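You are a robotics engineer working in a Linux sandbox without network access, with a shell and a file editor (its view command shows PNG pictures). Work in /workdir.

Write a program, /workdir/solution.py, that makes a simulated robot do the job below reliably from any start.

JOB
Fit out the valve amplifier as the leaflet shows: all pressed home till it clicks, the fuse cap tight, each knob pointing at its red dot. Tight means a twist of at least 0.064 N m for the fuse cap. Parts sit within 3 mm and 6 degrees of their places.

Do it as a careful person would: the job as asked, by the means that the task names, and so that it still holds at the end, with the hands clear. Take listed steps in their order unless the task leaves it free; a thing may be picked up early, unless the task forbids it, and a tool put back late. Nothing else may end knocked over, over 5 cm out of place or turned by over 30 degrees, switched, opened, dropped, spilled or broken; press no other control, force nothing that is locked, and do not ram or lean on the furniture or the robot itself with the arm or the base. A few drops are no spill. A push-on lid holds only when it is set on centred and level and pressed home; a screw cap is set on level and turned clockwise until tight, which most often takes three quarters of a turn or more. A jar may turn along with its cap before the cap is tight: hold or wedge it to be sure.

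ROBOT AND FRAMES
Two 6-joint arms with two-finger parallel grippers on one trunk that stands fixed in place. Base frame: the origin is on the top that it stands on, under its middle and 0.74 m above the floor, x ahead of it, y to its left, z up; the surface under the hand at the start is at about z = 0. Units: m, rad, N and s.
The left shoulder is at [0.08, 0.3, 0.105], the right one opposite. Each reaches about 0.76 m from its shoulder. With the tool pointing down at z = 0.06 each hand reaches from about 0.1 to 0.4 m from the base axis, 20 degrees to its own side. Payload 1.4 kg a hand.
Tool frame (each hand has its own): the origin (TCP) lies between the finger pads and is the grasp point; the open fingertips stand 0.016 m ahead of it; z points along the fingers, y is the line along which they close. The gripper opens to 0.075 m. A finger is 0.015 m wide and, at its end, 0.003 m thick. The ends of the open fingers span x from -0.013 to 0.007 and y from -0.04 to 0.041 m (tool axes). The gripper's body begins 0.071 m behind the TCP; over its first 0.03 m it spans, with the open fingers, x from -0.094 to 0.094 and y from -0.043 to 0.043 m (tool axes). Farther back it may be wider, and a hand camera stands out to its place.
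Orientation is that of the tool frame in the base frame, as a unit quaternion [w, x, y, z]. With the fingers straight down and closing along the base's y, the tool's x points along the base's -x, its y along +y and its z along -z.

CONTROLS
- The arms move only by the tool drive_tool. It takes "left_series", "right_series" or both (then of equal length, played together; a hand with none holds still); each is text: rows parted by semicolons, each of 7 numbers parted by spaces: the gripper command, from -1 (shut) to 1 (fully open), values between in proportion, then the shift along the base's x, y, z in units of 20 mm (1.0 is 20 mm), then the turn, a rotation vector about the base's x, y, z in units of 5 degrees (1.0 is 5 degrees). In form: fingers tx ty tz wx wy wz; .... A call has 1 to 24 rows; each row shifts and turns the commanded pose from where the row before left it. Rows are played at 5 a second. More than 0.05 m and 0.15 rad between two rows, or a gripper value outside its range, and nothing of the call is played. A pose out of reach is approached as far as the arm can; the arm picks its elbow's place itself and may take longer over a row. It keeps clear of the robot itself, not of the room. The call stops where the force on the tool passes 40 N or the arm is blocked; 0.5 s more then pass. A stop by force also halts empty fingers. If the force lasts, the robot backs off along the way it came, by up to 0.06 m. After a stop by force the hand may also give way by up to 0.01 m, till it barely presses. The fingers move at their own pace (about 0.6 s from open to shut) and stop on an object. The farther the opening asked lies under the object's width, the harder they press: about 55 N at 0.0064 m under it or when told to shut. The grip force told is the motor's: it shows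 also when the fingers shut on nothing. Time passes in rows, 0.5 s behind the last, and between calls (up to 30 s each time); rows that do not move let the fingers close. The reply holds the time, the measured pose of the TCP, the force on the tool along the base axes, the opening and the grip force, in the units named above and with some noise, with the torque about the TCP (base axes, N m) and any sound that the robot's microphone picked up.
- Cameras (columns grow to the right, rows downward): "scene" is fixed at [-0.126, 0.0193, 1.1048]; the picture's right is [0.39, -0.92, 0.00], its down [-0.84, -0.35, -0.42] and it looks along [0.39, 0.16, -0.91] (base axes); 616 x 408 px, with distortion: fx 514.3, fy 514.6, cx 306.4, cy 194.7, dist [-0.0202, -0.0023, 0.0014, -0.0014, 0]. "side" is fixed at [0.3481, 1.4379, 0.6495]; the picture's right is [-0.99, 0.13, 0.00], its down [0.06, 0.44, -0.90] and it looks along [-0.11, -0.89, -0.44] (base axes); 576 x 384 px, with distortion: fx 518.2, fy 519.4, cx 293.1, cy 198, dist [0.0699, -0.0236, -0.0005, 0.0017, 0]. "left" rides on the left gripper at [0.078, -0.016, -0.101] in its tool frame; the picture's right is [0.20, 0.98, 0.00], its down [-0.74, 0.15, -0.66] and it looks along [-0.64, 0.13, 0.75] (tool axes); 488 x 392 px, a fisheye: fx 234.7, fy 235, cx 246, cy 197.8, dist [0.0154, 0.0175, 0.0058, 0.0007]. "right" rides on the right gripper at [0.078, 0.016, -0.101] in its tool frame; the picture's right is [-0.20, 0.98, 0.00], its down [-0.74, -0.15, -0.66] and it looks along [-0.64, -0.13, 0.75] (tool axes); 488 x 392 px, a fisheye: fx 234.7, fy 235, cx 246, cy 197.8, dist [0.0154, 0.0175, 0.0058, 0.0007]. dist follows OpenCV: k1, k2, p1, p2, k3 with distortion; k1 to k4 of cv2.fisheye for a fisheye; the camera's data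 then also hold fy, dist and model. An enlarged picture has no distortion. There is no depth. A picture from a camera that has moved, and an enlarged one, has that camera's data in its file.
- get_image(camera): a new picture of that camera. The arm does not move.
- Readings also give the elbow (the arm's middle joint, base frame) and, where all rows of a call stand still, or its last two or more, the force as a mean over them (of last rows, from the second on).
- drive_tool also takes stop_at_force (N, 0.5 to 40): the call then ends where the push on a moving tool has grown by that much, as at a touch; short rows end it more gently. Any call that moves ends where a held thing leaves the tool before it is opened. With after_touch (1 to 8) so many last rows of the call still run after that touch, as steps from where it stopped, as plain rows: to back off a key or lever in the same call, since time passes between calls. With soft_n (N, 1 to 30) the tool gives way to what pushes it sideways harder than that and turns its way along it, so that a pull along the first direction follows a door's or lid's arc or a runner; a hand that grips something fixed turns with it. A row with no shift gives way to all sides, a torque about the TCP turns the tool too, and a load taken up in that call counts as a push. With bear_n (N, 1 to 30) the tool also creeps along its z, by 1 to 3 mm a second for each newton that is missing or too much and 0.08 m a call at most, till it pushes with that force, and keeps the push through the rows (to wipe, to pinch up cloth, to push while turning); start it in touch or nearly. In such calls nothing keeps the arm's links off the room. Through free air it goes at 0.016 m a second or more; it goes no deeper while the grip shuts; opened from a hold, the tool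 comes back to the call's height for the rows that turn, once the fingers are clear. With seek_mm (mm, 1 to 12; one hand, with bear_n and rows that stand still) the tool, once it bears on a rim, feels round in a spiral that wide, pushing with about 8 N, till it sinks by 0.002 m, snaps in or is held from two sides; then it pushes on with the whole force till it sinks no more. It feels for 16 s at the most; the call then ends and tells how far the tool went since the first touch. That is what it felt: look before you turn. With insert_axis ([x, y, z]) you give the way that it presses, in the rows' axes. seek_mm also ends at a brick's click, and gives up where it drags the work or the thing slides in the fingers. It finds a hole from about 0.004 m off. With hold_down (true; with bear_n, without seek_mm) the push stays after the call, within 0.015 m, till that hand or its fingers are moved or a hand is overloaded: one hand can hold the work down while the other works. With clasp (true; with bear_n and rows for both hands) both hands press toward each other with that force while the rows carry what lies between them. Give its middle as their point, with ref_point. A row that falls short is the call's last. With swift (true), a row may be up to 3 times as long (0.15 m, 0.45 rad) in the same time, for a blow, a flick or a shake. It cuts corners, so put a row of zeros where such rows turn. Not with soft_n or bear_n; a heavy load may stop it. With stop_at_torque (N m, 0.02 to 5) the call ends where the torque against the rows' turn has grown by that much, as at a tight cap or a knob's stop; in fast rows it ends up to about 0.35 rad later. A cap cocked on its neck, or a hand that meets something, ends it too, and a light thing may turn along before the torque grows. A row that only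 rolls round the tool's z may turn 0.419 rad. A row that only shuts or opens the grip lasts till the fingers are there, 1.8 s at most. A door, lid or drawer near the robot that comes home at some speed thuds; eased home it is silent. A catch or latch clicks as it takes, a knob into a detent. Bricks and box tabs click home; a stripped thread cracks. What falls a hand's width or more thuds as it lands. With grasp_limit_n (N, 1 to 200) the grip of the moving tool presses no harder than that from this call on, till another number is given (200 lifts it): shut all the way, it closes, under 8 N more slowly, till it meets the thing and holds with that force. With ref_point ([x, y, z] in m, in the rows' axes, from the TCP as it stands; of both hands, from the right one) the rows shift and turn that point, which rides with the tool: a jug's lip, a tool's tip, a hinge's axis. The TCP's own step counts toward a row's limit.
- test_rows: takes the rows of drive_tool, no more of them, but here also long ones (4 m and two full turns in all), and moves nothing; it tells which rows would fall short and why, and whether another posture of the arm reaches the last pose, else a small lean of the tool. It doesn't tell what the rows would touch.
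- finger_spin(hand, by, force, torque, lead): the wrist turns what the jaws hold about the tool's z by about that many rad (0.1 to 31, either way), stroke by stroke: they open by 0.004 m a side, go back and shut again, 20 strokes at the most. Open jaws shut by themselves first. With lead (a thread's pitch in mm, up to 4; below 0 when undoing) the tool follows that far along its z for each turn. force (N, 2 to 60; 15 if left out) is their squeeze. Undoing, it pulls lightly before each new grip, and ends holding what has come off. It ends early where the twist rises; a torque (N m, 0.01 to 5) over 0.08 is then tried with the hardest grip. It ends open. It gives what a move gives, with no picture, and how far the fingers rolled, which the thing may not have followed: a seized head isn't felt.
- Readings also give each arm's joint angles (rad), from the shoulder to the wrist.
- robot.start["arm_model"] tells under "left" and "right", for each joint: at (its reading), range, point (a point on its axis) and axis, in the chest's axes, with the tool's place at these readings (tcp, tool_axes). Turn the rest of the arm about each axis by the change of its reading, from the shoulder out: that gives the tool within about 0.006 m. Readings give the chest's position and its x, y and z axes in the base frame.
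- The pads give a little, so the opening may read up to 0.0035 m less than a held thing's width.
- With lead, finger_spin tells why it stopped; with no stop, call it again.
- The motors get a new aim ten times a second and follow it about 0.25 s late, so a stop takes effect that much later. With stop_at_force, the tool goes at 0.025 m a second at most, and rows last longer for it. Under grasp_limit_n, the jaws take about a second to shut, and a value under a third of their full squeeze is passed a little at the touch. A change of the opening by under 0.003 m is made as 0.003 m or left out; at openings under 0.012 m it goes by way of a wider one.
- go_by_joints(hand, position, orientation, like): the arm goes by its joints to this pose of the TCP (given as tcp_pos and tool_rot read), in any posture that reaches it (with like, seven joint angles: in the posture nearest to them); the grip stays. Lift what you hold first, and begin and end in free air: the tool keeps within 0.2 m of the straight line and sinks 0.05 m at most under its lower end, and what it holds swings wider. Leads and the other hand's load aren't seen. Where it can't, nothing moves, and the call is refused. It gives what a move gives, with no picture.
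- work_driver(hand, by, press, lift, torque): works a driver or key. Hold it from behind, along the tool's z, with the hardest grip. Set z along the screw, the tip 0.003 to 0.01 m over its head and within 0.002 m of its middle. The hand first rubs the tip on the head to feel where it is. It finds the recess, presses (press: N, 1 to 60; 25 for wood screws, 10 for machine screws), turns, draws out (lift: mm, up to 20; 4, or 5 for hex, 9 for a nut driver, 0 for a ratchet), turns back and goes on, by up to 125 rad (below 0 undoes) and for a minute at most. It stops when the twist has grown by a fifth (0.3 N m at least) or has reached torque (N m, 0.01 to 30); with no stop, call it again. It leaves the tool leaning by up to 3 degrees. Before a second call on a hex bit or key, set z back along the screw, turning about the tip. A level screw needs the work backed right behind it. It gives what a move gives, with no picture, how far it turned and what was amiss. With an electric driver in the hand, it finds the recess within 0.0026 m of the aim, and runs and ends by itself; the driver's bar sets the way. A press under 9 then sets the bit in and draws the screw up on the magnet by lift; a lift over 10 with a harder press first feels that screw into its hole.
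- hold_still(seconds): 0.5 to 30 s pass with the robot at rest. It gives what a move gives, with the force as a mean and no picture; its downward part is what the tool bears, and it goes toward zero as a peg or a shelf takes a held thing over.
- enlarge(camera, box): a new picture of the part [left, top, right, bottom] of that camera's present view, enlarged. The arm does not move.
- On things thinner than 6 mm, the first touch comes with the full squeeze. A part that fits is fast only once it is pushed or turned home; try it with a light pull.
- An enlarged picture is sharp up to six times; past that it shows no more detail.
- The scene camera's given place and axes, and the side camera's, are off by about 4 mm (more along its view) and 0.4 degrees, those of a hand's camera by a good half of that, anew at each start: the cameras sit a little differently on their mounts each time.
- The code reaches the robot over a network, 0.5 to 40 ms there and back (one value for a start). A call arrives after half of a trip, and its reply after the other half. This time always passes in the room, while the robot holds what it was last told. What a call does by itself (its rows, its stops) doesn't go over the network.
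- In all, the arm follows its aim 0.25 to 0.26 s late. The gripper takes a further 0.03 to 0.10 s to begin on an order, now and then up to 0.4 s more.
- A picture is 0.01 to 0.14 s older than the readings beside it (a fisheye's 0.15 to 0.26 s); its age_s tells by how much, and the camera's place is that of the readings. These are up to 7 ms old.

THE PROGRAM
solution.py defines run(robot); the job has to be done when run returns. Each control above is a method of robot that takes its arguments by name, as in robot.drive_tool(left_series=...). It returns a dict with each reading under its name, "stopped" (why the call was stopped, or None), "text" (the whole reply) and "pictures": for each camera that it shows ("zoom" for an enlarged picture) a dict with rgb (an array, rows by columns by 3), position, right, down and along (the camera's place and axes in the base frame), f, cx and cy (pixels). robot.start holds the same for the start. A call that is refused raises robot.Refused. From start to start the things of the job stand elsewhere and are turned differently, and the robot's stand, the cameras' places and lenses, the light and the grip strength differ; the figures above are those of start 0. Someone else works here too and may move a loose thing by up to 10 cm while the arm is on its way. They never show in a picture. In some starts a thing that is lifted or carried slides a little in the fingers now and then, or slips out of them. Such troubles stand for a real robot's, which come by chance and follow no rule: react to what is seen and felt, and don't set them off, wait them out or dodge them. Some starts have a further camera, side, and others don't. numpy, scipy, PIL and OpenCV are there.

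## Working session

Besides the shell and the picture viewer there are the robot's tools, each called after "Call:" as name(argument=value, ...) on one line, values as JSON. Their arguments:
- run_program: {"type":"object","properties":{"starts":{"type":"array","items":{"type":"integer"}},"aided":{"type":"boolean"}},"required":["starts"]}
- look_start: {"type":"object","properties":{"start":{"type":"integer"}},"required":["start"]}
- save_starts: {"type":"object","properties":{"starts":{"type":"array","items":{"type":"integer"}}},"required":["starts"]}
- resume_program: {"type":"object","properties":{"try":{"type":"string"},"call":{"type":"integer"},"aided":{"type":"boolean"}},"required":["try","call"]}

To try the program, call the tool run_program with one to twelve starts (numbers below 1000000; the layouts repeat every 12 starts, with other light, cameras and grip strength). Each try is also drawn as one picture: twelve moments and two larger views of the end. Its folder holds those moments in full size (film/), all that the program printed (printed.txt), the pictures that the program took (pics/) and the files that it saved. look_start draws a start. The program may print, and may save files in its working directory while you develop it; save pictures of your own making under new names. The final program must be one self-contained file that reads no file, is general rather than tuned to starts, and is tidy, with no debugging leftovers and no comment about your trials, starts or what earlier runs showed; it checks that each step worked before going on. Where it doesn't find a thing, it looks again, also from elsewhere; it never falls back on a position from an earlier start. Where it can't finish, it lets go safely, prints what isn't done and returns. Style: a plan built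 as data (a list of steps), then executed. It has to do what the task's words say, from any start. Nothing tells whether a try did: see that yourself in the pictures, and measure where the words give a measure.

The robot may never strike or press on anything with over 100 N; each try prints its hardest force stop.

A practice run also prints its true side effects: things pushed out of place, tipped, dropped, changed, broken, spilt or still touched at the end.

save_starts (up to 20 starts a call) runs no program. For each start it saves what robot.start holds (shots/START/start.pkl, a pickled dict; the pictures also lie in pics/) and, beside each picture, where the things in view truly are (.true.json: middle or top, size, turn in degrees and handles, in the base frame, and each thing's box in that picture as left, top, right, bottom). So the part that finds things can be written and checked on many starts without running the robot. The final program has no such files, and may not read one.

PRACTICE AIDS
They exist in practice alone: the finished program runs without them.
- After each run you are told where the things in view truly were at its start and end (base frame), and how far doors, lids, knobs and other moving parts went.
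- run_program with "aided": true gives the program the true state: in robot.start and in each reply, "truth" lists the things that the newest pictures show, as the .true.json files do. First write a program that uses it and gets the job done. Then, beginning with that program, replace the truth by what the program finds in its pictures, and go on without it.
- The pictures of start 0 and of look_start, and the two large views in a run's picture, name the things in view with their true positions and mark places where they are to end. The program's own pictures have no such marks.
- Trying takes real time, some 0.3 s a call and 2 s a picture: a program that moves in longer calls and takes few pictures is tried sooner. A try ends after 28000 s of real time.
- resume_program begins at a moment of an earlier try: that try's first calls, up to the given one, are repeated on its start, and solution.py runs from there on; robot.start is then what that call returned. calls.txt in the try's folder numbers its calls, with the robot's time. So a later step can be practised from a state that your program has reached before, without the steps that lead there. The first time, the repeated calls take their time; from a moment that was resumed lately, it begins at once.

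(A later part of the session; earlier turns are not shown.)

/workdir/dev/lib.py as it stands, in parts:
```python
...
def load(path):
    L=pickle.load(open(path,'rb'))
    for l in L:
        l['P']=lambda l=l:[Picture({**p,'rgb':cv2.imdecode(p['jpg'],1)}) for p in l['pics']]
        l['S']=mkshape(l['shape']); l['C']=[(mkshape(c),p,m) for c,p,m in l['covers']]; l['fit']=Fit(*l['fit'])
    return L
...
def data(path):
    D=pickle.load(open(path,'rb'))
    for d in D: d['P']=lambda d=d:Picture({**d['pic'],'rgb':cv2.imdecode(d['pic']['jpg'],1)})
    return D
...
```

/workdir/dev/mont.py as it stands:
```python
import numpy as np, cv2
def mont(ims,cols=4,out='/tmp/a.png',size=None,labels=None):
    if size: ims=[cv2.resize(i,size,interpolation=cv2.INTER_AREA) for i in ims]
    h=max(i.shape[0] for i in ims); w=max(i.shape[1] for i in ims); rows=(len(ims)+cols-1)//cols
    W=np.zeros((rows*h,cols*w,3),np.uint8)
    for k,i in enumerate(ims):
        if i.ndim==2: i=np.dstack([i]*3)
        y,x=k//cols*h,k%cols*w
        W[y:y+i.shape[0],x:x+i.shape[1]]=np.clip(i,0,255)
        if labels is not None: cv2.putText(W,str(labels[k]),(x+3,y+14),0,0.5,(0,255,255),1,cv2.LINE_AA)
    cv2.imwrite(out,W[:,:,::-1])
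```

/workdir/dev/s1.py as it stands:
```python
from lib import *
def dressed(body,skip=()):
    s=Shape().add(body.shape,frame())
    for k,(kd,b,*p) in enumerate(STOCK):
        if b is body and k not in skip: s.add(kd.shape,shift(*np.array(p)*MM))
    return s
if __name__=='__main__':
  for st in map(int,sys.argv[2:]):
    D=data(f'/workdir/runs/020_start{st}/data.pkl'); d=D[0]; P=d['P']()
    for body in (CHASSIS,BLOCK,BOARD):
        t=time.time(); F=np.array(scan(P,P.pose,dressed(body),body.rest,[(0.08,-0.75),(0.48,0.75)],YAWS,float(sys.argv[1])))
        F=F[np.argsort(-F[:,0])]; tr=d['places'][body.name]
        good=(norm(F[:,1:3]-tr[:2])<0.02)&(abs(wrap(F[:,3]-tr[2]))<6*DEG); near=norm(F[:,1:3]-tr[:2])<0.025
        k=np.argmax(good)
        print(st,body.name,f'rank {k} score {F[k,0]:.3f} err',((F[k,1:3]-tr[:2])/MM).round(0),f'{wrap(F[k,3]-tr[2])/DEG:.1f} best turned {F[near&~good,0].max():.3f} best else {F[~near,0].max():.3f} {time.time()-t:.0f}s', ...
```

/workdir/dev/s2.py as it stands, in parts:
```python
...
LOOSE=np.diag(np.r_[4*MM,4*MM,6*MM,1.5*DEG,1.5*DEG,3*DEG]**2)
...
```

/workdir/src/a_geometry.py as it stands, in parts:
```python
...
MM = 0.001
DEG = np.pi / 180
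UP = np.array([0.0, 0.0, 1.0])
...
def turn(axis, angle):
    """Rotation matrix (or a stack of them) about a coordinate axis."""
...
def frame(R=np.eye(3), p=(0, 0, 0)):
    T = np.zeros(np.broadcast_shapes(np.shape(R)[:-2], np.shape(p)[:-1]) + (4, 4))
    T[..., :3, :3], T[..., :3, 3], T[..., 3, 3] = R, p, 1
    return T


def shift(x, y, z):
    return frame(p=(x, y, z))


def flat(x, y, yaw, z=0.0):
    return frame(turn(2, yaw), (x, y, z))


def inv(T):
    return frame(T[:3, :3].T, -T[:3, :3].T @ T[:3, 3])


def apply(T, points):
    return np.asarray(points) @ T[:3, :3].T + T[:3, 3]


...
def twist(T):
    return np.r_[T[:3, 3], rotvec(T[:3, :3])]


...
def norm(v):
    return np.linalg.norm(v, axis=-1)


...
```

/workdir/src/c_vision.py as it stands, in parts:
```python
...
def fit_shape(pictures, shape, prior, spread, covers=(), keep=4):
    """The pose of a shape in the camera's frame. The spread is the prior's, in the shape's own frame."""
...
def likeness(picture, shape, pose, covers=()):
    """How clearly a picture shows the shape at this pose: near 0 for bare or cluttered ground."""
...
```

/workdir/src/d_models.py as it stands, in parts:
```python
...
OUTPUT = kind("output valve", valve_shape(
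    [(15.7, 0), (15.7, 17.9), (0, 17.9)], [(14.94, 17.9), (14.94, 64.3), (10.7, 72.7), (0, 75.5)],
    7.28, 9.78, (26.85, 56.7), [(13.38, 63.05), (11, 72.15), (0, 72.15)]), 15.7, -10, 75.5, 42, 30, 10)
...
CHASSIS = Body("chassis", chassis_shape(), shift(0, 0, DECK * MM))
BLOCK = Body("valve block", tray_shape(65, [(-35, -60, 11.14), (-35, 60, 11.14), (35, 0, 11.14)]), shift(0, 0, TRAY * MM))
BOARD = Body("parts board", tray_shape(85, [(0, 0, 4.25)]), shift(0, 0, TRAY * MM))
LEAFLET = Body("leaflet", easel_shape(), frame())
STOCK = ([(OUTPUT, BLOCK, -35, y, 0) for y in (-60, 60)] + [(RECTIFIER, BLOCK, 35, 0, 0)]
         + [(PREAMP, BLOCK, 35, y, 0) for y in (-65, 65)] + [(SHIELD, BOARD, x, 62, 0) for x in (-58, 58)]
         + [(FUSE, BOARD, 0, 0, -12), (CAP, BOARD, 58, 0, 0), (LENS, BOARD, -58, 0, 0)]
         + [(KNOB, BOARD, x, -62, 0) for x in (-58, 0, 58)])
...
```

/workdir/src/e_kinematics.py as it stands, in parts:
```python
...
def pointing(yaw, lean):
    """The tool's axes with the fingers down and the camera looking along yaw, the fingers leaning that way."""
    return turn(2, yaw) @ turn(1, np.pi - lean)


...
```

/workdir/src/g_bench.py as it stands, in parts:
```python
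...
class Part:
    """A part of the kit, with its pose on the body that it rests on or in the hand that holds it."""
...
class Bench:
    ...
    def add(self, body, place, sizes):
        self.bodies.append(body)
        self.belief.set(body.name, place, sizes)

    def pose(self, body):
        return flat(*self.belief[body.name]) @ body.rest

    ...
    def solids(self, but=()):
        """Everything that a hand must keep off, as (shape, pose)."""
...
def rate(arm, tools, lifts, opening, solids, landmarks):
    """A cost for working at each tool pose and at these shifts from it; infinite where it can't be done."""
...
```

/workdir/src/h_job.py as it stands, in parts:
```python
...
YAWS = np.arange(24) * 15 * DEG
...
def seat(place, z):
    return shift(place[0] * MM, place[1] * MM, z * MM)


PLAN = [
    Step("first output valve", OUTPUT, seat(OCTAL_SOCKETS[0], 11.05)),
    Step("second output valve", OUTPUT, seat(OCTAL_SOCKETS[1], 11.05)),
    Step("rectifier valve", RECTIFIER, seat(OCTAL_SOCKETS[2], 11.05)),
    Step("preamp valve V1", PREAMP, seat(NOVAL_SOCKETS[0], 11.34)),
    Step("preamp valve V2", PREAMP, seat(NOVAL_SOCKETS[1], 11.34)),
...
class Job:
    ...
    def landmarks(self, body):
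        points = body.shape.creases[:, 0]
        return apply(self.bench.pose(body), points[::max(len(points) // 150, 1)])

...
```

View /tmp/a.png

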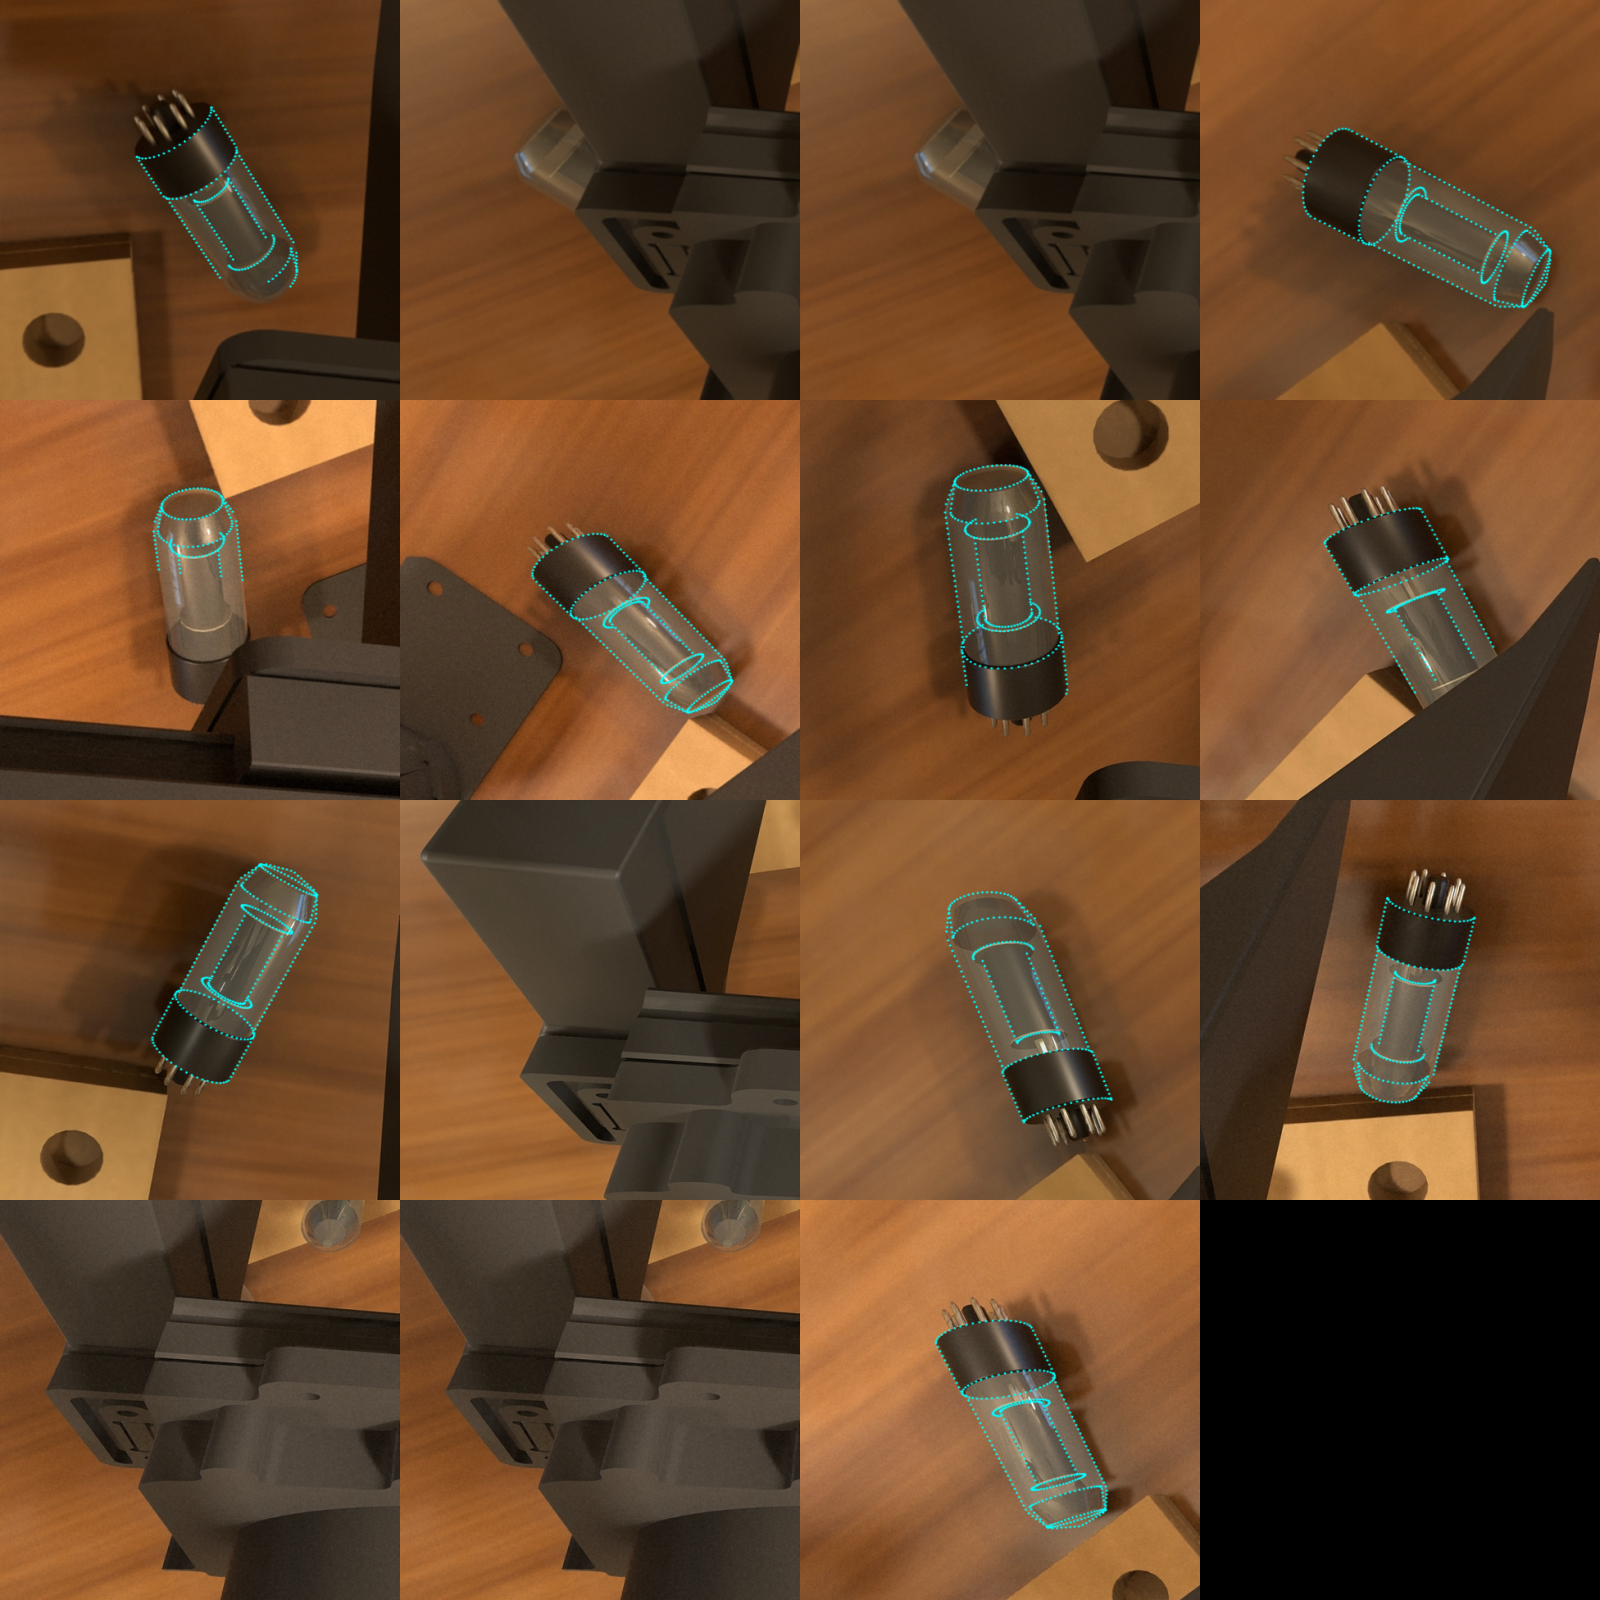

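```bash
cd /workdir/dev; cat >> lib.py <<'E'
LAY={0:((.293,.282,-83),(.245,.55,-90),(.286,-.048,-59),(.137,.647,35),(.556,.133,-84)),1:((.251,.059,0),(.245,.35,-90),(.29,-.169,-71),(.116,.435,-5),(.56,-.07,-86)),
2:((.302,.084,-99),(.245,.35,-90),(.241,-.215,-96),None,(.554,-.063,-96)),3:((.269,.071,82),(.25,.347,-96),(.245,-.25,-104),(.17,.448,-20),(.557,-.059,-90)),
4:((.277,.288,-83),(.195,.55,-90),(.271,-.025,-90),(.06,.631,170),(.527,.141,-92)),5:((.252,.278,-90),(.245,.55,-90),(.256,-.03,-85),(.107,.595,-10),(.534,.087,-92)),
6:((.245,.277,-80),(.245,.55,-90),(.243,-.035,-93),(.118,.65,146),(.533,.176,-103)),7:((.24,.085,79),(.245,.35,-90),(.283,-.254,-87),(.161,.449,162),(.53,-.107,-97)),
8:((.247,.021,-166),(.259,.349,-87),(.324,-.249,-88),None,(.551,-.039,-89)),9:((.291,-.221,-74),(.245,.05,-90),(.267,-.551,-110),(.125,.148,47),(.566,-.413,-95)),
10:((.286,.32,85),(.251,.598,-89),(.313,-.003,-88),(.11,.678,99),(.548,.144,-84)),11:((.248,.069,3),(.245,.35,-90),(.25,-.173,-61),(.123,.43,41),(.562,-.068,-86))}
class Fake:
    def __init__(s): s.start=pickle.load(open('/workdir/shots/0/start.pkl','rb'))
def fake_job(k):
    job=Job(Fake()); L=LAY[k]
    for a in job.arms: a.q=np.array([2.2*a.sign,-0.05,1.25,1.45,0,0])
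    for body,p in zip((CHASSIS,BLOCK,BOARD,None,LEAFLET),L):
        if body: job.bench.add(body,np.r_[p[:2],p[2]*DEG],(MM,MM,DEG))
    if not job.bench.parts:
        for kd,body,*p in STOCK: job.bench.parts.append(Part(kd,body,shift(*np.array(p)*MM)))
    return job
E
cat > f1.py <<'E'
from lib import *
rest=shift(0,0,15.4*MM)@frame(turn(1,90.7*DEG))@shift(0,0,-32.75*MM)
LL=np.r_[-75:-25:5,30:85:5]*DEG
holds=frame(pointing(YAWS[:,None],LL),(0,0,0.042))@shift(0,0,-0.003)
for k in range(12):
    if not LAY[k][3]: continue
    job=fake_job(k); b=job.bench; part=b.parts.pop(0); S=b.solids(); p=LAY[k][3]; W=flat(p[0],p[1],p[2]*DEG)@rest
    for arm in job.arms:
        tk=rate(arm,W@holds.reshape(-1,4,4),np.outer([0,0.02,0.045],UP),0.044,S,apply(W,OUTPUT.shape.creases[::8,0])).reshape(holds.shape[:2])
        if not np.isfinite(tk).any(): continue
        print(k,arm.side,'take',' '.join(f'{l/DEG:.0f}:{c:.1f}' for l,c in zip(LL,tk.min(0)) if np.isfinite(c)))
        for st in PLAN[:2]:
            se=rate(arm,b.pose(CHASSIS)@st.seat@holds.reshape(-1,4,4),np.outer([0,0.01,0.06],UP),0.044,S,job.landmarks(CHASSIS)).reshape(holds.shape[:2])
            print('      set',' '.join(f'{l/DEG:.0f}:{c:.1f}' for l,c in zip(LL,se.min(0)) if np.isfinite(c)),' BEST',(tk.min(0)+se.min(0)).min().round(1),LL[np.argmin(tk.min(0)+se.min(0))]/DEG)
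E
python f1.py
```

```text
0 left take 75:6.1 80:4.4
      set -60:10.6 -55:5.4 -50:2.4 -45:1.2 -40:0.9 -35:0.9 -30:0.9 30:0.9 35:0.7 40:0.8 45:1.0 50:1.0 55:1.0 60:1.4 65:3.9  BEST inf -75.0
      set -50:6.2 -45:4.4 -40:3.0 -35:3.0 -30:1.7 30:0.3 35:0.3 40:0.3 45:0.3 50:0.3 55:0.3 60:0.5 65:2.5  BEST inf -75.0
1 left take -75:5.4 70:6.7 75:5.6 80:5.3
      set -60:6.8 -55:1.2 -50:1.1 -45:1.1 -40:1.1 -35:1.2 -30:1.2 30:0.5 35:0.5 40:0.7 45:0.5 50:0.5 55:0.7 60:1.0 65:1.0 70:1.1 75:1.1 80:1.6  BEST 6.7 75.0
      set -55:0.4 -50:0.4 -45:0.4 -40:0.4 -35:0.4 -30:0.4 30:0.2 35:0.1 40:0.1 45:0.1 50:0.1 55:0.1 60:0.1 65:0.1 70:0.1 75:0.1 80:0.1  BEST 5.4 80.0
4 left take -75:4.3 -70:4.4 -65:4.6 -60:5.2 -55:6.5 55:4.0 60:4.0 70:4.0 75:3.9 80:3.8
      set -60:10.4 -55:5.3 -50:2.3 -45:1.2 -40:0.9 -35:0.9 -30:0.9 30:0.9 35:0.7 40:0.8 45:1.0 50:1.0 55:1.0 60:1.4 65:3.9  BEST 5.0 55.0
      set -60:19.9 -55:12.3 -50:6.0 -45:4.4 -40:3.0 -35:3.0 -30:1.7 30:0.3 35:0.3 40:0.3 45:0.3 50:0.3 55:0.3 60:0.5 65:2.5  BEST 4.3 55.0
5 left take -75:4.9 -70:6.0 -65:7.0 -60:7.7 70:9.9 75:6.9 80:5.3
      set -60:10.4 -55:5.4 -50:2.5 -45:1.3 -40:0.9 -35:0.9 -30:0.9 30:0.8 35:0.7 40:0.7 45:1.0 50:1.0 55:1.0 60:1.3 65:3.9  BEST 18.2 -59.99999999999999
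      set -60:18.9 -55:11.5 -50:5.4 -45:3.4 -40:3.0 -35:3.0 -30:1.7 30:0.3 35:0.3 40:0.3 45:0.3 50:0.4 55:0.4 60:0.5 65:2.5  BEST 26.6 -59.99999999999999
6 left take 70:4.4 75:3.9 80:3.8
      set -60:10.2 -55:5.0 -50:2.0 -45:1.4 -40:1.1 -35:1.1 -30:1.1 30:0.9 35:0.8 40:0.8 45:1.0 50:1.0 55:1.0 60:1.4 65:3.9  BEST inf -75.0
      set -60:18.2 -55:10.7 -50:4.3 -45:2.9 -40:0.9 -35:0.8 -30:0.9 30:0.3 35:0.3 40:0.3 45:0.3 50:0.3 55:0.3 60:0.5 65:2.5  BEST inf -75.0
7 left take -75:6.1 -70:5.7 -65:5.4 -60:5.4 -55:5.4 -50:5.2 -45:5.9 55:4.5 60:4.6 70:4.8 75:4.8 80:4.8
      set -50:3.3 -45:1.2 -40:0.9 -35:0.8 -30:0.8 30:0.5 35:0.5 40:0.7 45:0.9 50:0.9 55:1.0 60:0.9 65:0.9 70:1.0 75:1.0 80:1.0  BEST 5.5 55.0
      set -75:0.4 -70:0.4 -65:0.4 -60:0.4 -55:0.4 -50:0.4 -45:0.4 -40:0.5 -35:0.4 -30:0.5 30:0.2 35:0.1 40:0.1 45:0.1 50:0.1 55:0.1 60:0.1 65:0.1 70:0.1 75:0.1 80:0.2  BEST 4.6 55.0
9 left take -75:4.5 -70:4.5 -65:4.4 -60:4.5 -55:4.5 -50:4.3 -45:4.1 -40:6.4 55:3.9 60:4.0 70:4.0 75:4.0 80:3.9
      set -50:10.7 -45:7.4 -40:6.3 -35:7.0 30:2.0 35:0.4 40:0.6 45:1.0 50:1.2 55:2.1 60:3.7 65:5.1 70:9.1  BEST 6.0 55.0
      set -50:8.2 45:0.9 50:0.4 55:0.3 60:0.8 65:0.4 70:0.5 75:0.6 80:1.4  BEST 4.3 55.0
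11 left take 55:7.2 60:6.7 70:6.2 75:6.1 80:5.9
      set -60:7.4 -55:1.2 -50:1.1 -45:1.1 -40:1.1 -35:1.2 -30:1.2 30:0.5 35:0.5 40:0.8 45:0.5 50:0.5 55:0.8 60:1.0 65:1.0 70:1.1 75:1.1 80:1.5  BEST 7.2 75.0
      set -55:0.4 -50:0.4 -45:0.4 -40:0.4 -35:0.4 -30:0.4 30:0.2 35:0.1 40:0.1 45:0.1 50:0.1 55:0.1 60:0.1 65:0.1 70:0.1 75:0.1 80:0.1  BEST 6.0 80.0
```

```bash
cd /workdir/dev; cat > f1.py <<'E'
from lib import *
rest=shift(0,0,15.4*MM)@frame(turn(1,90.7*DEG))@shift(0,0,-32.75*MM)
LL=np.r_[-120:-35:5,40:125:5]*DEG
def sh(c): return ' '.join(f'{l/DEG:.0f}:{c:.1f}' for l,c in zip(LL,c) if c<12)
for k in range(12):
    if not LAY[k][3]: continue
    job=fake_job(k); b=job.bench; del b.parts[:3]; S=b.solids(); p=LAY[k][3]; W=flat(p[0],p[1],p[2]*DEG)@rest
    for arm in job.arms:
      for h in (0.048,0.025):
        holds=frame(pointing(YAWS[:,None],LL),(0,0,h))@shift(0,0,-0.004)
        tk=rate(arm,W@holds.reshape(-1,4,4),np.outer([0,0.02,0.045],UP),0.044,S,apply(W,OUTPUT.shape.creases[::8,0])).reshape(holds.shape[:2])
        if not np.isfinite(tk).any(): continue
        print(k,arm.side,h,'take',sh(tk.min(0)))
        if h>0.03:
            se=np.min([rate(arm,b.pose(BLOCK)@shift(x*MM,y*MM,0)@holds.reshape(-1,4,4),np.outer([0,0.01,0.06],UP),0.044,S,job.landmarks(BLOCK)).reshape(holds.shape[:2]) for x,y in ((-35,-60),(-35,60),(35,0))],0)
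            print('      set',sh(se.min(0)),' BEST',(tk.min(0)+se.min(0)).min().round(1),round(LL[np.argmin(tk.min(0)+se.min(0))]/DEG))
E
python f1.py
```

```text
0 left 0.048 take 80:3.9 85:3.3 90:3.1 95:3.3 100:3.5 105:3.7 110:3.9 115:4.0 120:4.2
      set -65:1.6 -60:0.5 -55:0.5 -50:0.5 -45:0.4 -40:0.4 40:0.0 45:0.1 50:0.1 55:0.1 60:0.1 65:0.1 70:1.1  BEST inf -120
0 left 0.025 take 75:6.3 80:5.2 85:5.1 90:4.8 95:4.8 100:4.8 105:4.8 110:4.7 115:4.8 120:4.9
1 left 0.048 take -120:4.0 -115:4.0 -110:3.9 -105:3.8 -100:3.7 -95:3.6 -90:3.6 -85:3.8 -80:4.1 -75:5.9 75:6.9 80:5.8 85:4.8 90:4.2 95:4.2 100:4.2 105:4.2 110:4.1 115:4.1 120:4.0
      set -60:2.0 -55:1.2 -50:0.9 -45:0.7 -40:0.6 40:0.1 45:0.2 50:0.3 55:0.3 60:0.5 65:0.6 70:2.3  BEST inf -120
1 left 0.025 take -120:3.6 -115:3.6 -110:3.6 -105:3.6 -100:3.5 -95:3.3 -90:3.2 -85:3.4 -80:3.6 -75:3.7 -70:4.8 65:6.2 70:4.7 75:4.0 80:3.7 85:3.6 90:3.4 95:3.5 100:3.7 105:3.8 110:3.9 115:4.0 120:4.1
3 left 0.025 take -120:6.0 -115:5.8 -110:5.5 -105:5.2 -100:5.0 -95:4.7 -90:4.4 -85:4.8 -80:5.0 -75:5.3 -70:6.0 90:6.8 95:6.9 100:7.0 105:7.1 110:7.1 115:7.0 120:6.9
4 left 0.048 take -115:5.4 -110:4.0 -105:3.9 -100:3.8 -95:3.6 -90:3.6 -85:3.8 -80:3.9 -75:4.0 -70:4.1 -65:4.5 -60:5.3 55:3.8 60:3.6 65:3.6 70:3.6 75:3.5 80:3.4 85:3.3 90:3.1 95:3.2 100:3.4 105:3.5 110:3.6 115:3.7 120:3.8
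      set -65:1.7 -60:0.5 -55:0.4 -50:0.4 -45:0.3 -40:0.4 40:0.0 45:0.0 50:0.1 55:0.2 60:0.2 65:0.2 70:1.2  BEST 3.9 60
4 left 0.025 take -115:5.2 -110:4.8 -105:4.5 -100:4.0 -95:3.5 -90:3.2 -85:3.4 -80:3.5 -75:3.6 -70:3.7 -65:3.8 -60:3.9 -55:4.8 55:4.0 60:4.1 65:4.1 70:4.0 75:3.9 80:3.8 85:3.7 90:3.4 95:3.6 100:3.7 105:3.8 110:3.9 115:4.0 120:4.0
5 left 0.048 take -120:4.0 -115:4.0 -110:3.9 -105:3.8 -100:3.7 -95:3.6 -90:3.5 -85:3.7 -80:3.8 -75:4.0 -70:4.0 -65:4.2 -60:4.3 -55:4.4 -50:5.9 70:7.5 75:7.3 80:6.5 85:5.5 90:4.8 95:4.3 100:4.2 105:3.8 110:3.9 115:3.9 120:3.9
      set -65:1.6 -60:0.5 -55:0.5 -50:0.5 -45:0.4 -40:0.4 40:0.0 45:0.1 50:0.1 55:0.1 60:0.1 65:0.1 70:1.1  BEST 4.8 -60
5 left 0.025 take -120:3.7 -115:3.7 -110:3.6 -105:3.6 -100:3.5 -95:3.3 -90:3.2 -85:3.3 -80:3.5 -75:3.6 -70:3.6 -65:3.7 -60:3.6 -55:3.7 -50:4.8 65:6.8 70:5.4 75:4.8 80:4.4 85:4.3 90:4.1 95:4.1 100:3.9 105:3.9 110:4.0 115:4.1 120:4.1
6 left 0.048 take -115:5.5 -110:4.1 -105:4.0 -100:3.9 -95:3.8 -90:4.0 -85:4.8 -80:5.9 65:5.6 70:4.3 75:3.6 80:3.4 85:3.2 90:3.0 95:3.2 100:3.3 105:3.5 110:3.6 115:3.7 120:3.7
      set -65:1.6 -60:0.5 -55:0.5 -50:0.5 -45:0.4 -40:0.4 40:0.1 45:0.1 50:0.1 55:0.1 60:0.1 65:0.1 70:1.1  BEST 5.4 70
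6 left 0.025 take -115:5.3 -110:4.3 -105:3.8 -100:3.6 -95:3.5 -90:3.3 -85:3.7 -80:4.3 -75:5.3 60:6.2 65:4.9 70:4.1 75:3.9 80:3.8 85:3.6 90:3.4 95:3.5 100:3.7 105:3.8 110:3.9 115:3.9 120:3.9
7 left 0.048 take -115:7.2 -110:6.6 -105:6.4 -100:5.8 -95:5.0 -90:4.9 -85:5.0 -80:5.1 -75:5.1 -70:5.1 -65:4.9 -60:4.7 -55:4.6 -50:4.6 -45:6.1 55:3.9 60:3.9 65:4.0 70:4.0 75:3.9 80:3.8 85:3.7 90:3.5 95:3.7 100:4.1 105:4.4 110:4.8 115:5.8
      set -60:2.0 -55:1.2 -50:0.9 -45:0.7 -40:0.6 40:0.3 45:0.3 50:0.4 55:0.3 60:0.5 65:0.6 70:2.3  BEST 4.2 55
7 left 0.025 take -90:6.3 -85:6.3 -80:6.4 -75:6.5 -70:6.5 -65:6.5 -60:6.4 -55:6.4 -50:6.1 -45:5.8 -40:7.1 55:6.1 60:6.2 65:6.3 70:6.3 75:6.4 80:6.3 85:6.2 90:6.1 95:6.3 100:6.6 105:6.9 110:8.2
9 left 0.048 take -105:4.1 -100:4.0 -95:3.8 -90:3.7 -85:3.8 -80:3.9 -75:4.0 -70:4.0 -65:4.1 -60:4.0 -55:4.0 -50:3.9 -45:4.2 55:3.5 60:3.6 65:3.6 70:3.6 75:3.6 80:3.5 85:3.4 90:3.2 95:3.4 100:3.5 105:3.9 110:5.6
      set -65:1.6 -60:0.4 -55:0.4 -50:0.4 -45:0.4 -40:0.4 40:0.0 45:0.0 50:0.0 55:0.0 60:0.0 65:0.0 70:1.1  BEST 3.5 55
9 left 0.025 take -100:4.6 -95:3.6 -90:3.3 -85:3.4 -80:3.5 -75:3.6 -70:3.8 -65:4.0 -60:3.9 -55:3.8 -50:3.7 -45:3.7 -40:4.2 55:4.3 60:4.4 65:4.4 70:4.4 75:4.4 80:4.3 85:4.0 90:3.8 95:3.8 100:4.7
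9 right 0.048 take 100:3.4 105:4.5 110:5.6 115:5.9
      set -55:3.5 -50:1.3 -45:1.0 -40:1.0 40:0.1 45:0.2 50:0.2 55:0.2 60:0.2 65:0.7 70:3.2  BEST inf -120
9 right 0.025 take 95:4.2 100:5.7 105:7.0 110:7.5
10 left 0.048 take 85:4.7 90:3.0 95:3.1 100:3.2 105:3.4 110:3.5 115:3.6 120:3.7
      set -65:1.6 -60:0.5 -55:0.5 -50:0.5 -45:0.4 -40:0.5 40:0.1 45:0.1 50:0.1 55:0.1 60:0.1 65:0.1 70:1.1  BEST inf -120
10 left 0.025 take 85:3.8 90:3.3 95:3.4 100:3.6 105:3.6 110:4.1 115:4.1 120:4.0
11 left 0.048 take 55:6.9 60:6.3 65:5.8 70:5.5 75:5.3 80:5.2 85:5.5 90:8.1
      set -60:2.0 -55:1.2 -50:0.9 -45:0.7 -40:0.6 40:0.1 45:0.2 50:0.3 55:0.3 60:0.5 65:0.6 70:2.3  BEST 6.4 65
11 left 0.025 take 55:7.2 60:6.8 65:6.5 70:6.3 75:6.6
```

```bash
cd /workdir; for r in runs/014_start0 runs/014_start7 runs/015_start2; do echo $r; grep -E "^==|^  f |snap|part vs" $r/printed.txt | sed -E 's/call [0-9]+ //; s/tilt.*//; s/ +/ /g' | awk '{printf "%s;", $0} END {print ""}' | sed 's/==/\n==/g' | cut -c1-700; done
```

```text
runs/014_start0

== volume knob left 3.7 lean 0.0 call 21; part vs seat hover [-0.2 -0.1 13.7] ; f 1: [ 0.2 -0.2 12.9] ; f 2: [ 0.1 0.3 10.9] ; f 2: [-0.1 0.7 9.8] ; f 3: [0.1 0.9 7.5] ; f 3: [0.2 0.7 5.9] ; f 3: [-0.1 0.8 4.2] ; f 3: [0.3 0.7 2.8] ; f 3: [-0.2 0.7 1.1] ; f 3: [0.1 0.9 0.1] ; f 4: [0.5 0.9 0. ] ; f 6: [-0. 0.9 -0.2] ; f 8: [ 0.1 0.9 -0.4] ; f 10: [-0.2 0.7 -0.4] ; f 12: [ 0. 0.7 -0.5] ; !88 drive_tool ['heard: snap']; f 14: [-0.2 0.5 -1.5] ; part vs seat pressed [-0.1 0.4 -0.6] ; f 8.4: [-0.2 0.4 -0.4] ; f 4.2: [-0. 0.4 -0.3] ; f 0: [ 0.3 0.3 -0.1] ; f 0: [ 0.7 0.2 -0.1] ; part vs seat eased [-0.1 0.4 -0.6] ;
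== fuse left 4.59 lean 0.0 call 104; part vs seat hover [-1.4 2. 23.1] ; f 1: [-0.5 -1.8 20.1] ; f 2: [-0.5 -1.7 19.8] ; f 3: [-0.5 -1.8 19.6] ; f 4: [-0.8 -1.8 19.5] ; f 6: [-0.2 -2.5 19.2] ; f 8: [-0.3 -2.6 18.9] ; f 10: [-0.5 -2.5 18.8] ; part vs seat pressed [ 0.6 -3.2 20.5] ; f 7.199999999999999: [ 0.3 -2.6 20.8] ; f 3.5999999999999996: [-0. -2.2 21.2] ; f 0: [-0.4 0.3 21.7] ; f 0: [-0.4 0.1 21.7] ; part vs seat eased [ 0.3 -1.2 20.7] ;
== fuse cap left 4.0 lean 20.0 call 178; part vs seat hover [-1. 0. 21.8] ; f 1: [ 0.1 -0.6 21.3] ; f 2: [-0.7 -1.4 19.1] ; f 2: [-1.2 -2.2 16.7] ; f 2: [-1. -1.7 15.1] ; f 2: [-1.6 -2.4 13.5] ; f 2: [-1.4 -2.3 11.7] ; f 2: [-1.6 -2.3 9.7] ; f 2: [-1.3 -1.9 7.7] ; f 2: [-1.3 -1.9 6.3] ; f 2: [-1.3 -1.7 5.9] ; f 3: [-1.4 -1.9 5.6] ; f 4: [-1.1 -2. 5.5] ; f 6: [-1.6 -2. 5.3] ; part vs seat pressed [-1. -1.7 6.1] ; f 4.8: [-1.2 -1.5 6.2] ; f 2.4: [-1.1 -1.3 6.4] ; f 0: [0.2 0.1 6. ] ; f 0: [0.2 0.1 6. ] ; part vs seat eased [ 0.1 -0.4 5.5] ;
runs/014_start7

== volume knob right 3.78 lean 0.0 call 21; part vs seat hover [ 0.7 0.2 15.3] ; f 1: [-1. 0.5 11.2] ; f 2: [-0.8 0.7 10.9] ; f 3: [-1. 0.3 10.7] ; f 4: [-0.8 1.1 10.5] ; f 6: [-1.1 0.9 10.2] ; f 8: [-1.2 1.2 10.3] ; f 10: [-1.4 1.4 10.1] ; f 12: [-1. 2. 9.6] ; f 14: [-1. 2.1 9.4] ; f 16: [-1.4 1.9 9.1] ; f 18: [-1.4 2.3 9. ] ; f 20: [-1.5 2.3 8.8] ; f 22: [-2. 3.2 7.8] ; f 24: [-2.8 3.6 6.6] ; f 24: [-2.8 3.6 6.3] ; f 26: [-3.4 3.4 3.4] ; f 26: [-3.3 3.4 3. ] ; f 28: [-3.5 3.7 2.5] ; f 30: [-3.6 4.3 2.1] ; part vs seat pressed [-0.9 0.4 8.9] ; f 19.2: [ 1.3 -0.5 15.1] ; f 9.6: [ 1.6 -1.3 16.2] ; f 0: [ 1.2 -3. 17.1] ; f 0: [ 0.4 -2.9 17. ] ; part vs seat eased [-2. 0.1 11.3] ;
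== fuse right 5.3 lean 30.0 call 109; part vs seat hover [-0.2 0.3 22.6] ; f 1: [-1.8 0.3 20.4] ; f 2: [-1.9 0.7 20. ] ; f 3: [-2. 0.7 19.8] ; f 4: [-2.1 0.8 19.6] ; f 6: [-2.3 0.6 19. ] ; f 8: [-2.4 0.9 18.5] ; f 10: [-2.8 1.1 18.2] ; part vs seat pressed [-1.3 0.4 20.3] ; f 7.199999999999999: [-1. 1.1 20.3] ; f 3.5999999999999996: [-0.7 1. 21.2] ; f 0: [ 0.3 0.3 22.7] ; f 0: [-0.2 -0.3 22.1] ; part vs seat eased [-1.2 -0.7 20.4] ;
runs/015_start2
```

```bash
cd /workdir; for r in runs/013_start9 runs/013_start31; do echo $r; grep -E "^==|^  f |snap|part vs" $r/printed.txt | sed -E 's/call [0-9]+ //; s/tilt.*//; s/ +/ /g; s/\[ *-?[0-9.]+ +-?[0-9.]+ +(-?[0-9.]+) *\]/\1/; s/part vs seat//; s/![0-9]+ drive_tool//' | awk '{printf "%s;", $0} END {print ""}' | sed 's/==/\n==/g' | cut -c1-520; done; cat dev/x3.py | head -5; sed -n 1,45p dev/x2.py | grep -n "step in\|PLAN"
```

```text
runs/013_start9

runs/013_start31

def run(robot):
    global SPY
    SPY=Spy(robot); job=Job(SPY); D={}
    for a in job.arms:
        a.glide(np.r_[a.q[0],0,1.45,1.45,0,0]); a.glide(np.array([a.sign*1.5,0.1,1.45,1.3,0.1,0.3]))
10:        for step in (PLAN[1],PLAN[3],PLAN[9]):
```

```bash
cd /workdir; for r in runs/012_start2 runs/011_start2; do echo $r;  grep -E "^==|^ +f |snap|part vs" $r/printed.txt | sed -E 's/call [0-9]+ //; s/tilt.*//; s/ +/ /g; s/\[ *-?[0-9.]+ +-?[0-9.]+ +(-?[0-9.]+) *\]/\1/; s/part vs seat//; s/![0-9]+ drive_tool//' | awk '{printf "%s;", $0} END {print ""}' | sed 's/==/\n==/g' | cut -c1-520; done
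```

```text
runs/012_start2

== second output valve left 0.99 lean 20.0 call 21;  hover 12.7 ; f 1: 10.2 ; f 2: 9.1 ; f 3: 8.2 ; f 4: 7.8 ; f 6: 7.2 ; f 8: 6.3 ; f 10: 4.9 ; f 12: 4.4 ; f 14: 3.9 ; f 16: 3.4 ; f 18: 2.9 ; f 20: 1.9 ;  ['heard: snap']; f 22: -1.8 ;  pressed 0.5 ; f 13.2: 1.2 ; f 6.6: 1.7 ; f 0: 2.4 ; f 0: 2.4 ;  eased 0.5 ;
== preamp valve V1 left 1.81 lean 10.0 call 103;  hover 8.8 ; f 1: 8.7 ; f 2: 8. ; f 3: 7. ; f 4: 6.2 ; f 6: 5.7 ; f 8: 5.3 ; f 10: 4.7 ; f 12: 3.7 ; f 14: 3. ;  ['heard: snap']; f 16: -0.5 ;  pressed 0.2 ; f 9.6: 0.3 ; f 4.8: 0.5 ; f 0: 0.7 ; f 0: 0.7 ;  eased 0.2 ;
== pilot lens right 7.03 lean 0.0 call 183;  hover 11.5 ; f 1: 8.6 ; f 2: 4.3 ; f 3: 1.3 ; f 4: 1. ; f 6: 0.7 ; f 8: 0.4 ; f 10: 0. ; f 12: -0.3 ;  ['heard: snap']; f 14: -1.3 ;  pressed 0.4 ; f 8.4: 0.8 ; f 4.2: 1.2 ; f 0: 1.8 ; f 0: 1.7 ;  eased 0.5 ;
runs/011_start2

== second output valve left 0.99 lean 20.0 call 21;  13.1 ;  7.3 ;  4.9 ;  None ['heard: snap'];  -0.1 ;
== rectifier valve left 1.53 lean 20.0 call 98;  12.3 ;  6.5 ;  4.3 ;  3.8 ;  None ['heard: snap', 'stops so far: 1, the hardest at 103 N'];
== preamp valve V1 left 1.79 lean 10.0 call 172;  9.1 ;  5.8 ;  None ['heard: snap', 'stops so far: 1, the hardest at 103 N'];  0.3 ;  -0. ;
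== preamp valve V2 left 2.2 lean 10.0 call 251;  9.8 ;  5.8 ;  None ['heard: snap', 'stops so far: 1, the hardest at 103 N'];  0.2 ;  0.2 ;
== shield over V1 left 2.81 lean 30.0 call 322;  63. ;  14. ;  9.4 ;  9.7 ;  -12.3 ;
== shield over V2 right 4.6 lean 30.0 call 403;  61.6 ;  10.7 ;  1. ;  0.9 ;  None ['heard: snap', 'stops so far: 2, the hardest at 117 N'];  -2.1 ;
== pilot lens right 6.78 lean 0.0 call 489;  11. ;  9.4 ;  None ['heard: snap', 'stops so far: 2, the hardest at 117 N'];  -0.6 ;  -1.8 ;
== volume knob left 4.38 lean 10.0 call 567;
```

```bash
cd /workdir/dev; cat > s5.py <<'E'
from lib import *
import random
rng=np.random.default_rng(1); R={}
for path in sys.argv[1:]:
    L=[l for l in load(path) if l['who']=='sight']
    for l in L[::3]:
        P=l['P'](); S=l['S']; name={3:'chassis'}.get(0) or ('chassis' if len(S.hulls)>3 else 'board' if abs(S.hulls[0][:,3]).round(3).tolist().count(0.085) else 'block')
        f=l['fit']; a=rng.uniform(0,7); r=rng.uniform(0.015,0.06)
        pr=l['prior']@flat(r*np.cos(a),r*np.sin(a),rng.normal()*0.25)
        g=fit_shape(P,S,pr,l['spread'],l['C']); d=twist(inv(f.pose)@g.pose)
        R.setdefault(name,[]).append((f.share,likeness(P[0],S,f.pose,l['C']),*((g.share,likeness(P[0],S,g.pose,l['C'])) if norm(d[:3])>0.004 or norm(d[3:])>0.04 else (np.nan,np.nan))))
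for k,v in R.items():
    v=np.array(v); print(k,len(v),'share',np.percentile(v[:,0],[0,10,50]).round(2),'false',np.nanpercentile(v[:,2],[50,90,100]).round(2),'| likeness',np.percentile(v[:,1],[0,10,50]).round(2),'false',np.nanpercentile(v[:,3],[50,90,100]).round(2))
E
python s5.py ../runs/011_start2/log.pkl ../runs/016_start9/log.pkl & python s5.py ../runs/014_start0/log.pkl ../runs/014_start7/log.pkl ../runs/012_start2/log.pkl ../runs/017_start5/log.pkl; wait
```

```text
board 11 share [0.6  0.63 0.7 ] false [0.08 0.26 0.43] | likeness [0.36 0.36 0.38] false [0.01 0.14 0.19]
chassis 21 share [0.58 0.61 0.65] false [0.12 0.17 0.29] | likeness [0.27 0.28 0.34] false [0.02 0.04 0.06]
block 3 share [0.52 0.52 0.54] false [0.1 0.1 0.1] | likeness [0.22 0.22 0.22] false [0.02 0.02 0.02]
block 8 share [0.48 0.51 0.53] false [0.1  0.14 0.14] | likeness [0.21 0.22 0.33] false [0.03 0.05 0.05]
chassis 24 share [0.44 0.47 0.56] false [0.11 0.15 0.19] | likeness [0.19 0.23 0.26] false [0.02 0.03 0.06]
board 13 share [0.56 0.57 0.6 ] false [0.09 0.14 0.22] | likeness [0.3  0.31 0.34] false [0.01 0.05 0.13]
```

```bash
cd /workdir/dev; cat > s6.py <<'E'
from s2 import *
for st in map(int,sys.argv[1:]):
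  D=data(f'/workdir/runs/020_start{st}/data.pkl'); line=str(st)
  for d in D:
    t=d['tag'].split(' ',1)
    if t[0] not in('scene','side') or len(t)<2: continue
    body=[b for b in (CHASSIS,BLOCK,BOARD) if b.name==t[1]][0]; P=d['P'](); S=dressed(body); v=[]
    for k in range(4):
        if k%2 and body is not BOARD: continue
        pr=inv(P.pose)@flat(*D[0]['places'][body.name])@flat(0,0,k*90*DEG)@body.rest
        f=fit_shape([P],S,pr,LOOSE*3,keep=2); v.append(likeness(P,S,f.pose))
    line+=f' |{t[0][:2]} {t[1][-3:]} {v[0]:.2f} {max(v[1:]):.2f}'
  print(line,flush=True)
E
python s6.py 24 25 26 27 28 29 > /tmp/o1 & python s6.py 30 43 32 33 34 35 > /tmp/o2; wait; cat /tmp/o1 /tmp/o2
```

```text
24 |sc sis 0.42 0.07 |sc ard 0.37 0.15 |sc ock 0.15 0.04 |si sis 0.38 0.05 |si ard 0.29 0.16 |si ock 0.25 0.08
25 |sc sis 0.44 0.06 |sc ard 0.39 0.18 |sc ock 0.21 0.08 |si sis 0.35 0.08 |si ard 0.38 0.16 |si ock 0.21 0.15
26 |sc sis 0.45 0.06 |sc ard 0.40 0.20 |sc ock 0.28 0.09 |si sis 0.15 0.05 |si ard 0.08 0.06 |si ock 0.06 0.02
27 |sc sis 0.44 0.06 |sc ard 0.41 0.18 |sc ock 0.22 0.08 |si sis 0.28 0.06 |si ard 0.28 0.16 |si ock 0.25 0.08
28 |sc sis 0.33 0.06 |sc ard 0.23 0.11 |sc ock 0.25 0.06 |si sis 0.23 0.06 |si ard 0.34 0.20 |si ock 0.05 0.06
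29 |sc sis 0.37 0.07 |sc ard 0.39 0.15 |sc ock 0.14 0.04 |si sis 0.31 0.07 |si ard 0.28 0.15 |si ock 0.26 0.07
30 |sc sis 0.33 0.04 |sc ard 0.37 0.15 |sc ock 0.12 0.05 |si sis 0.22 0.06 |si ard 0.34 0.20 |si ock 0.08 0.05
43 |sc sis 0.43 0.06 |sc ard 0.38 0.16 |sc ock 0.21 0.07 |si sis 0.18 0.03 |si ard 0.09 0.08 |si ock 0.06 0.03
32 |sc sis 0.43 0.05 |sc ard 0.40 0.18 |sc ock 0.25 0.07 |si sis 0.23 0.05 |si ard 0.18 0.10 |si ock 0.29 0.07
33 |sc sis 0.39 0.07 |sc ard 0.35 0.17 |sc ock 0.24 0.11 |si sis 0.25 0.06 |si ard 0.37 0.19 |si ock 0.19 0.06
34 |sc sis 0.38 0.05 |sc ard 0.36 0.15 |sc ock 0.13 0.04 |si sis 0.35 0.06 |si ard 0.26 0.12 |si ock 0.24 0.07
35 |sc sis 0.41 0.06 |sc ard 0.35 0.18 |sc ock 0.19 0.10 |si sis 0.16 0.06 |si ard 0.24 0.11 |si ock 0.25 0.08
```

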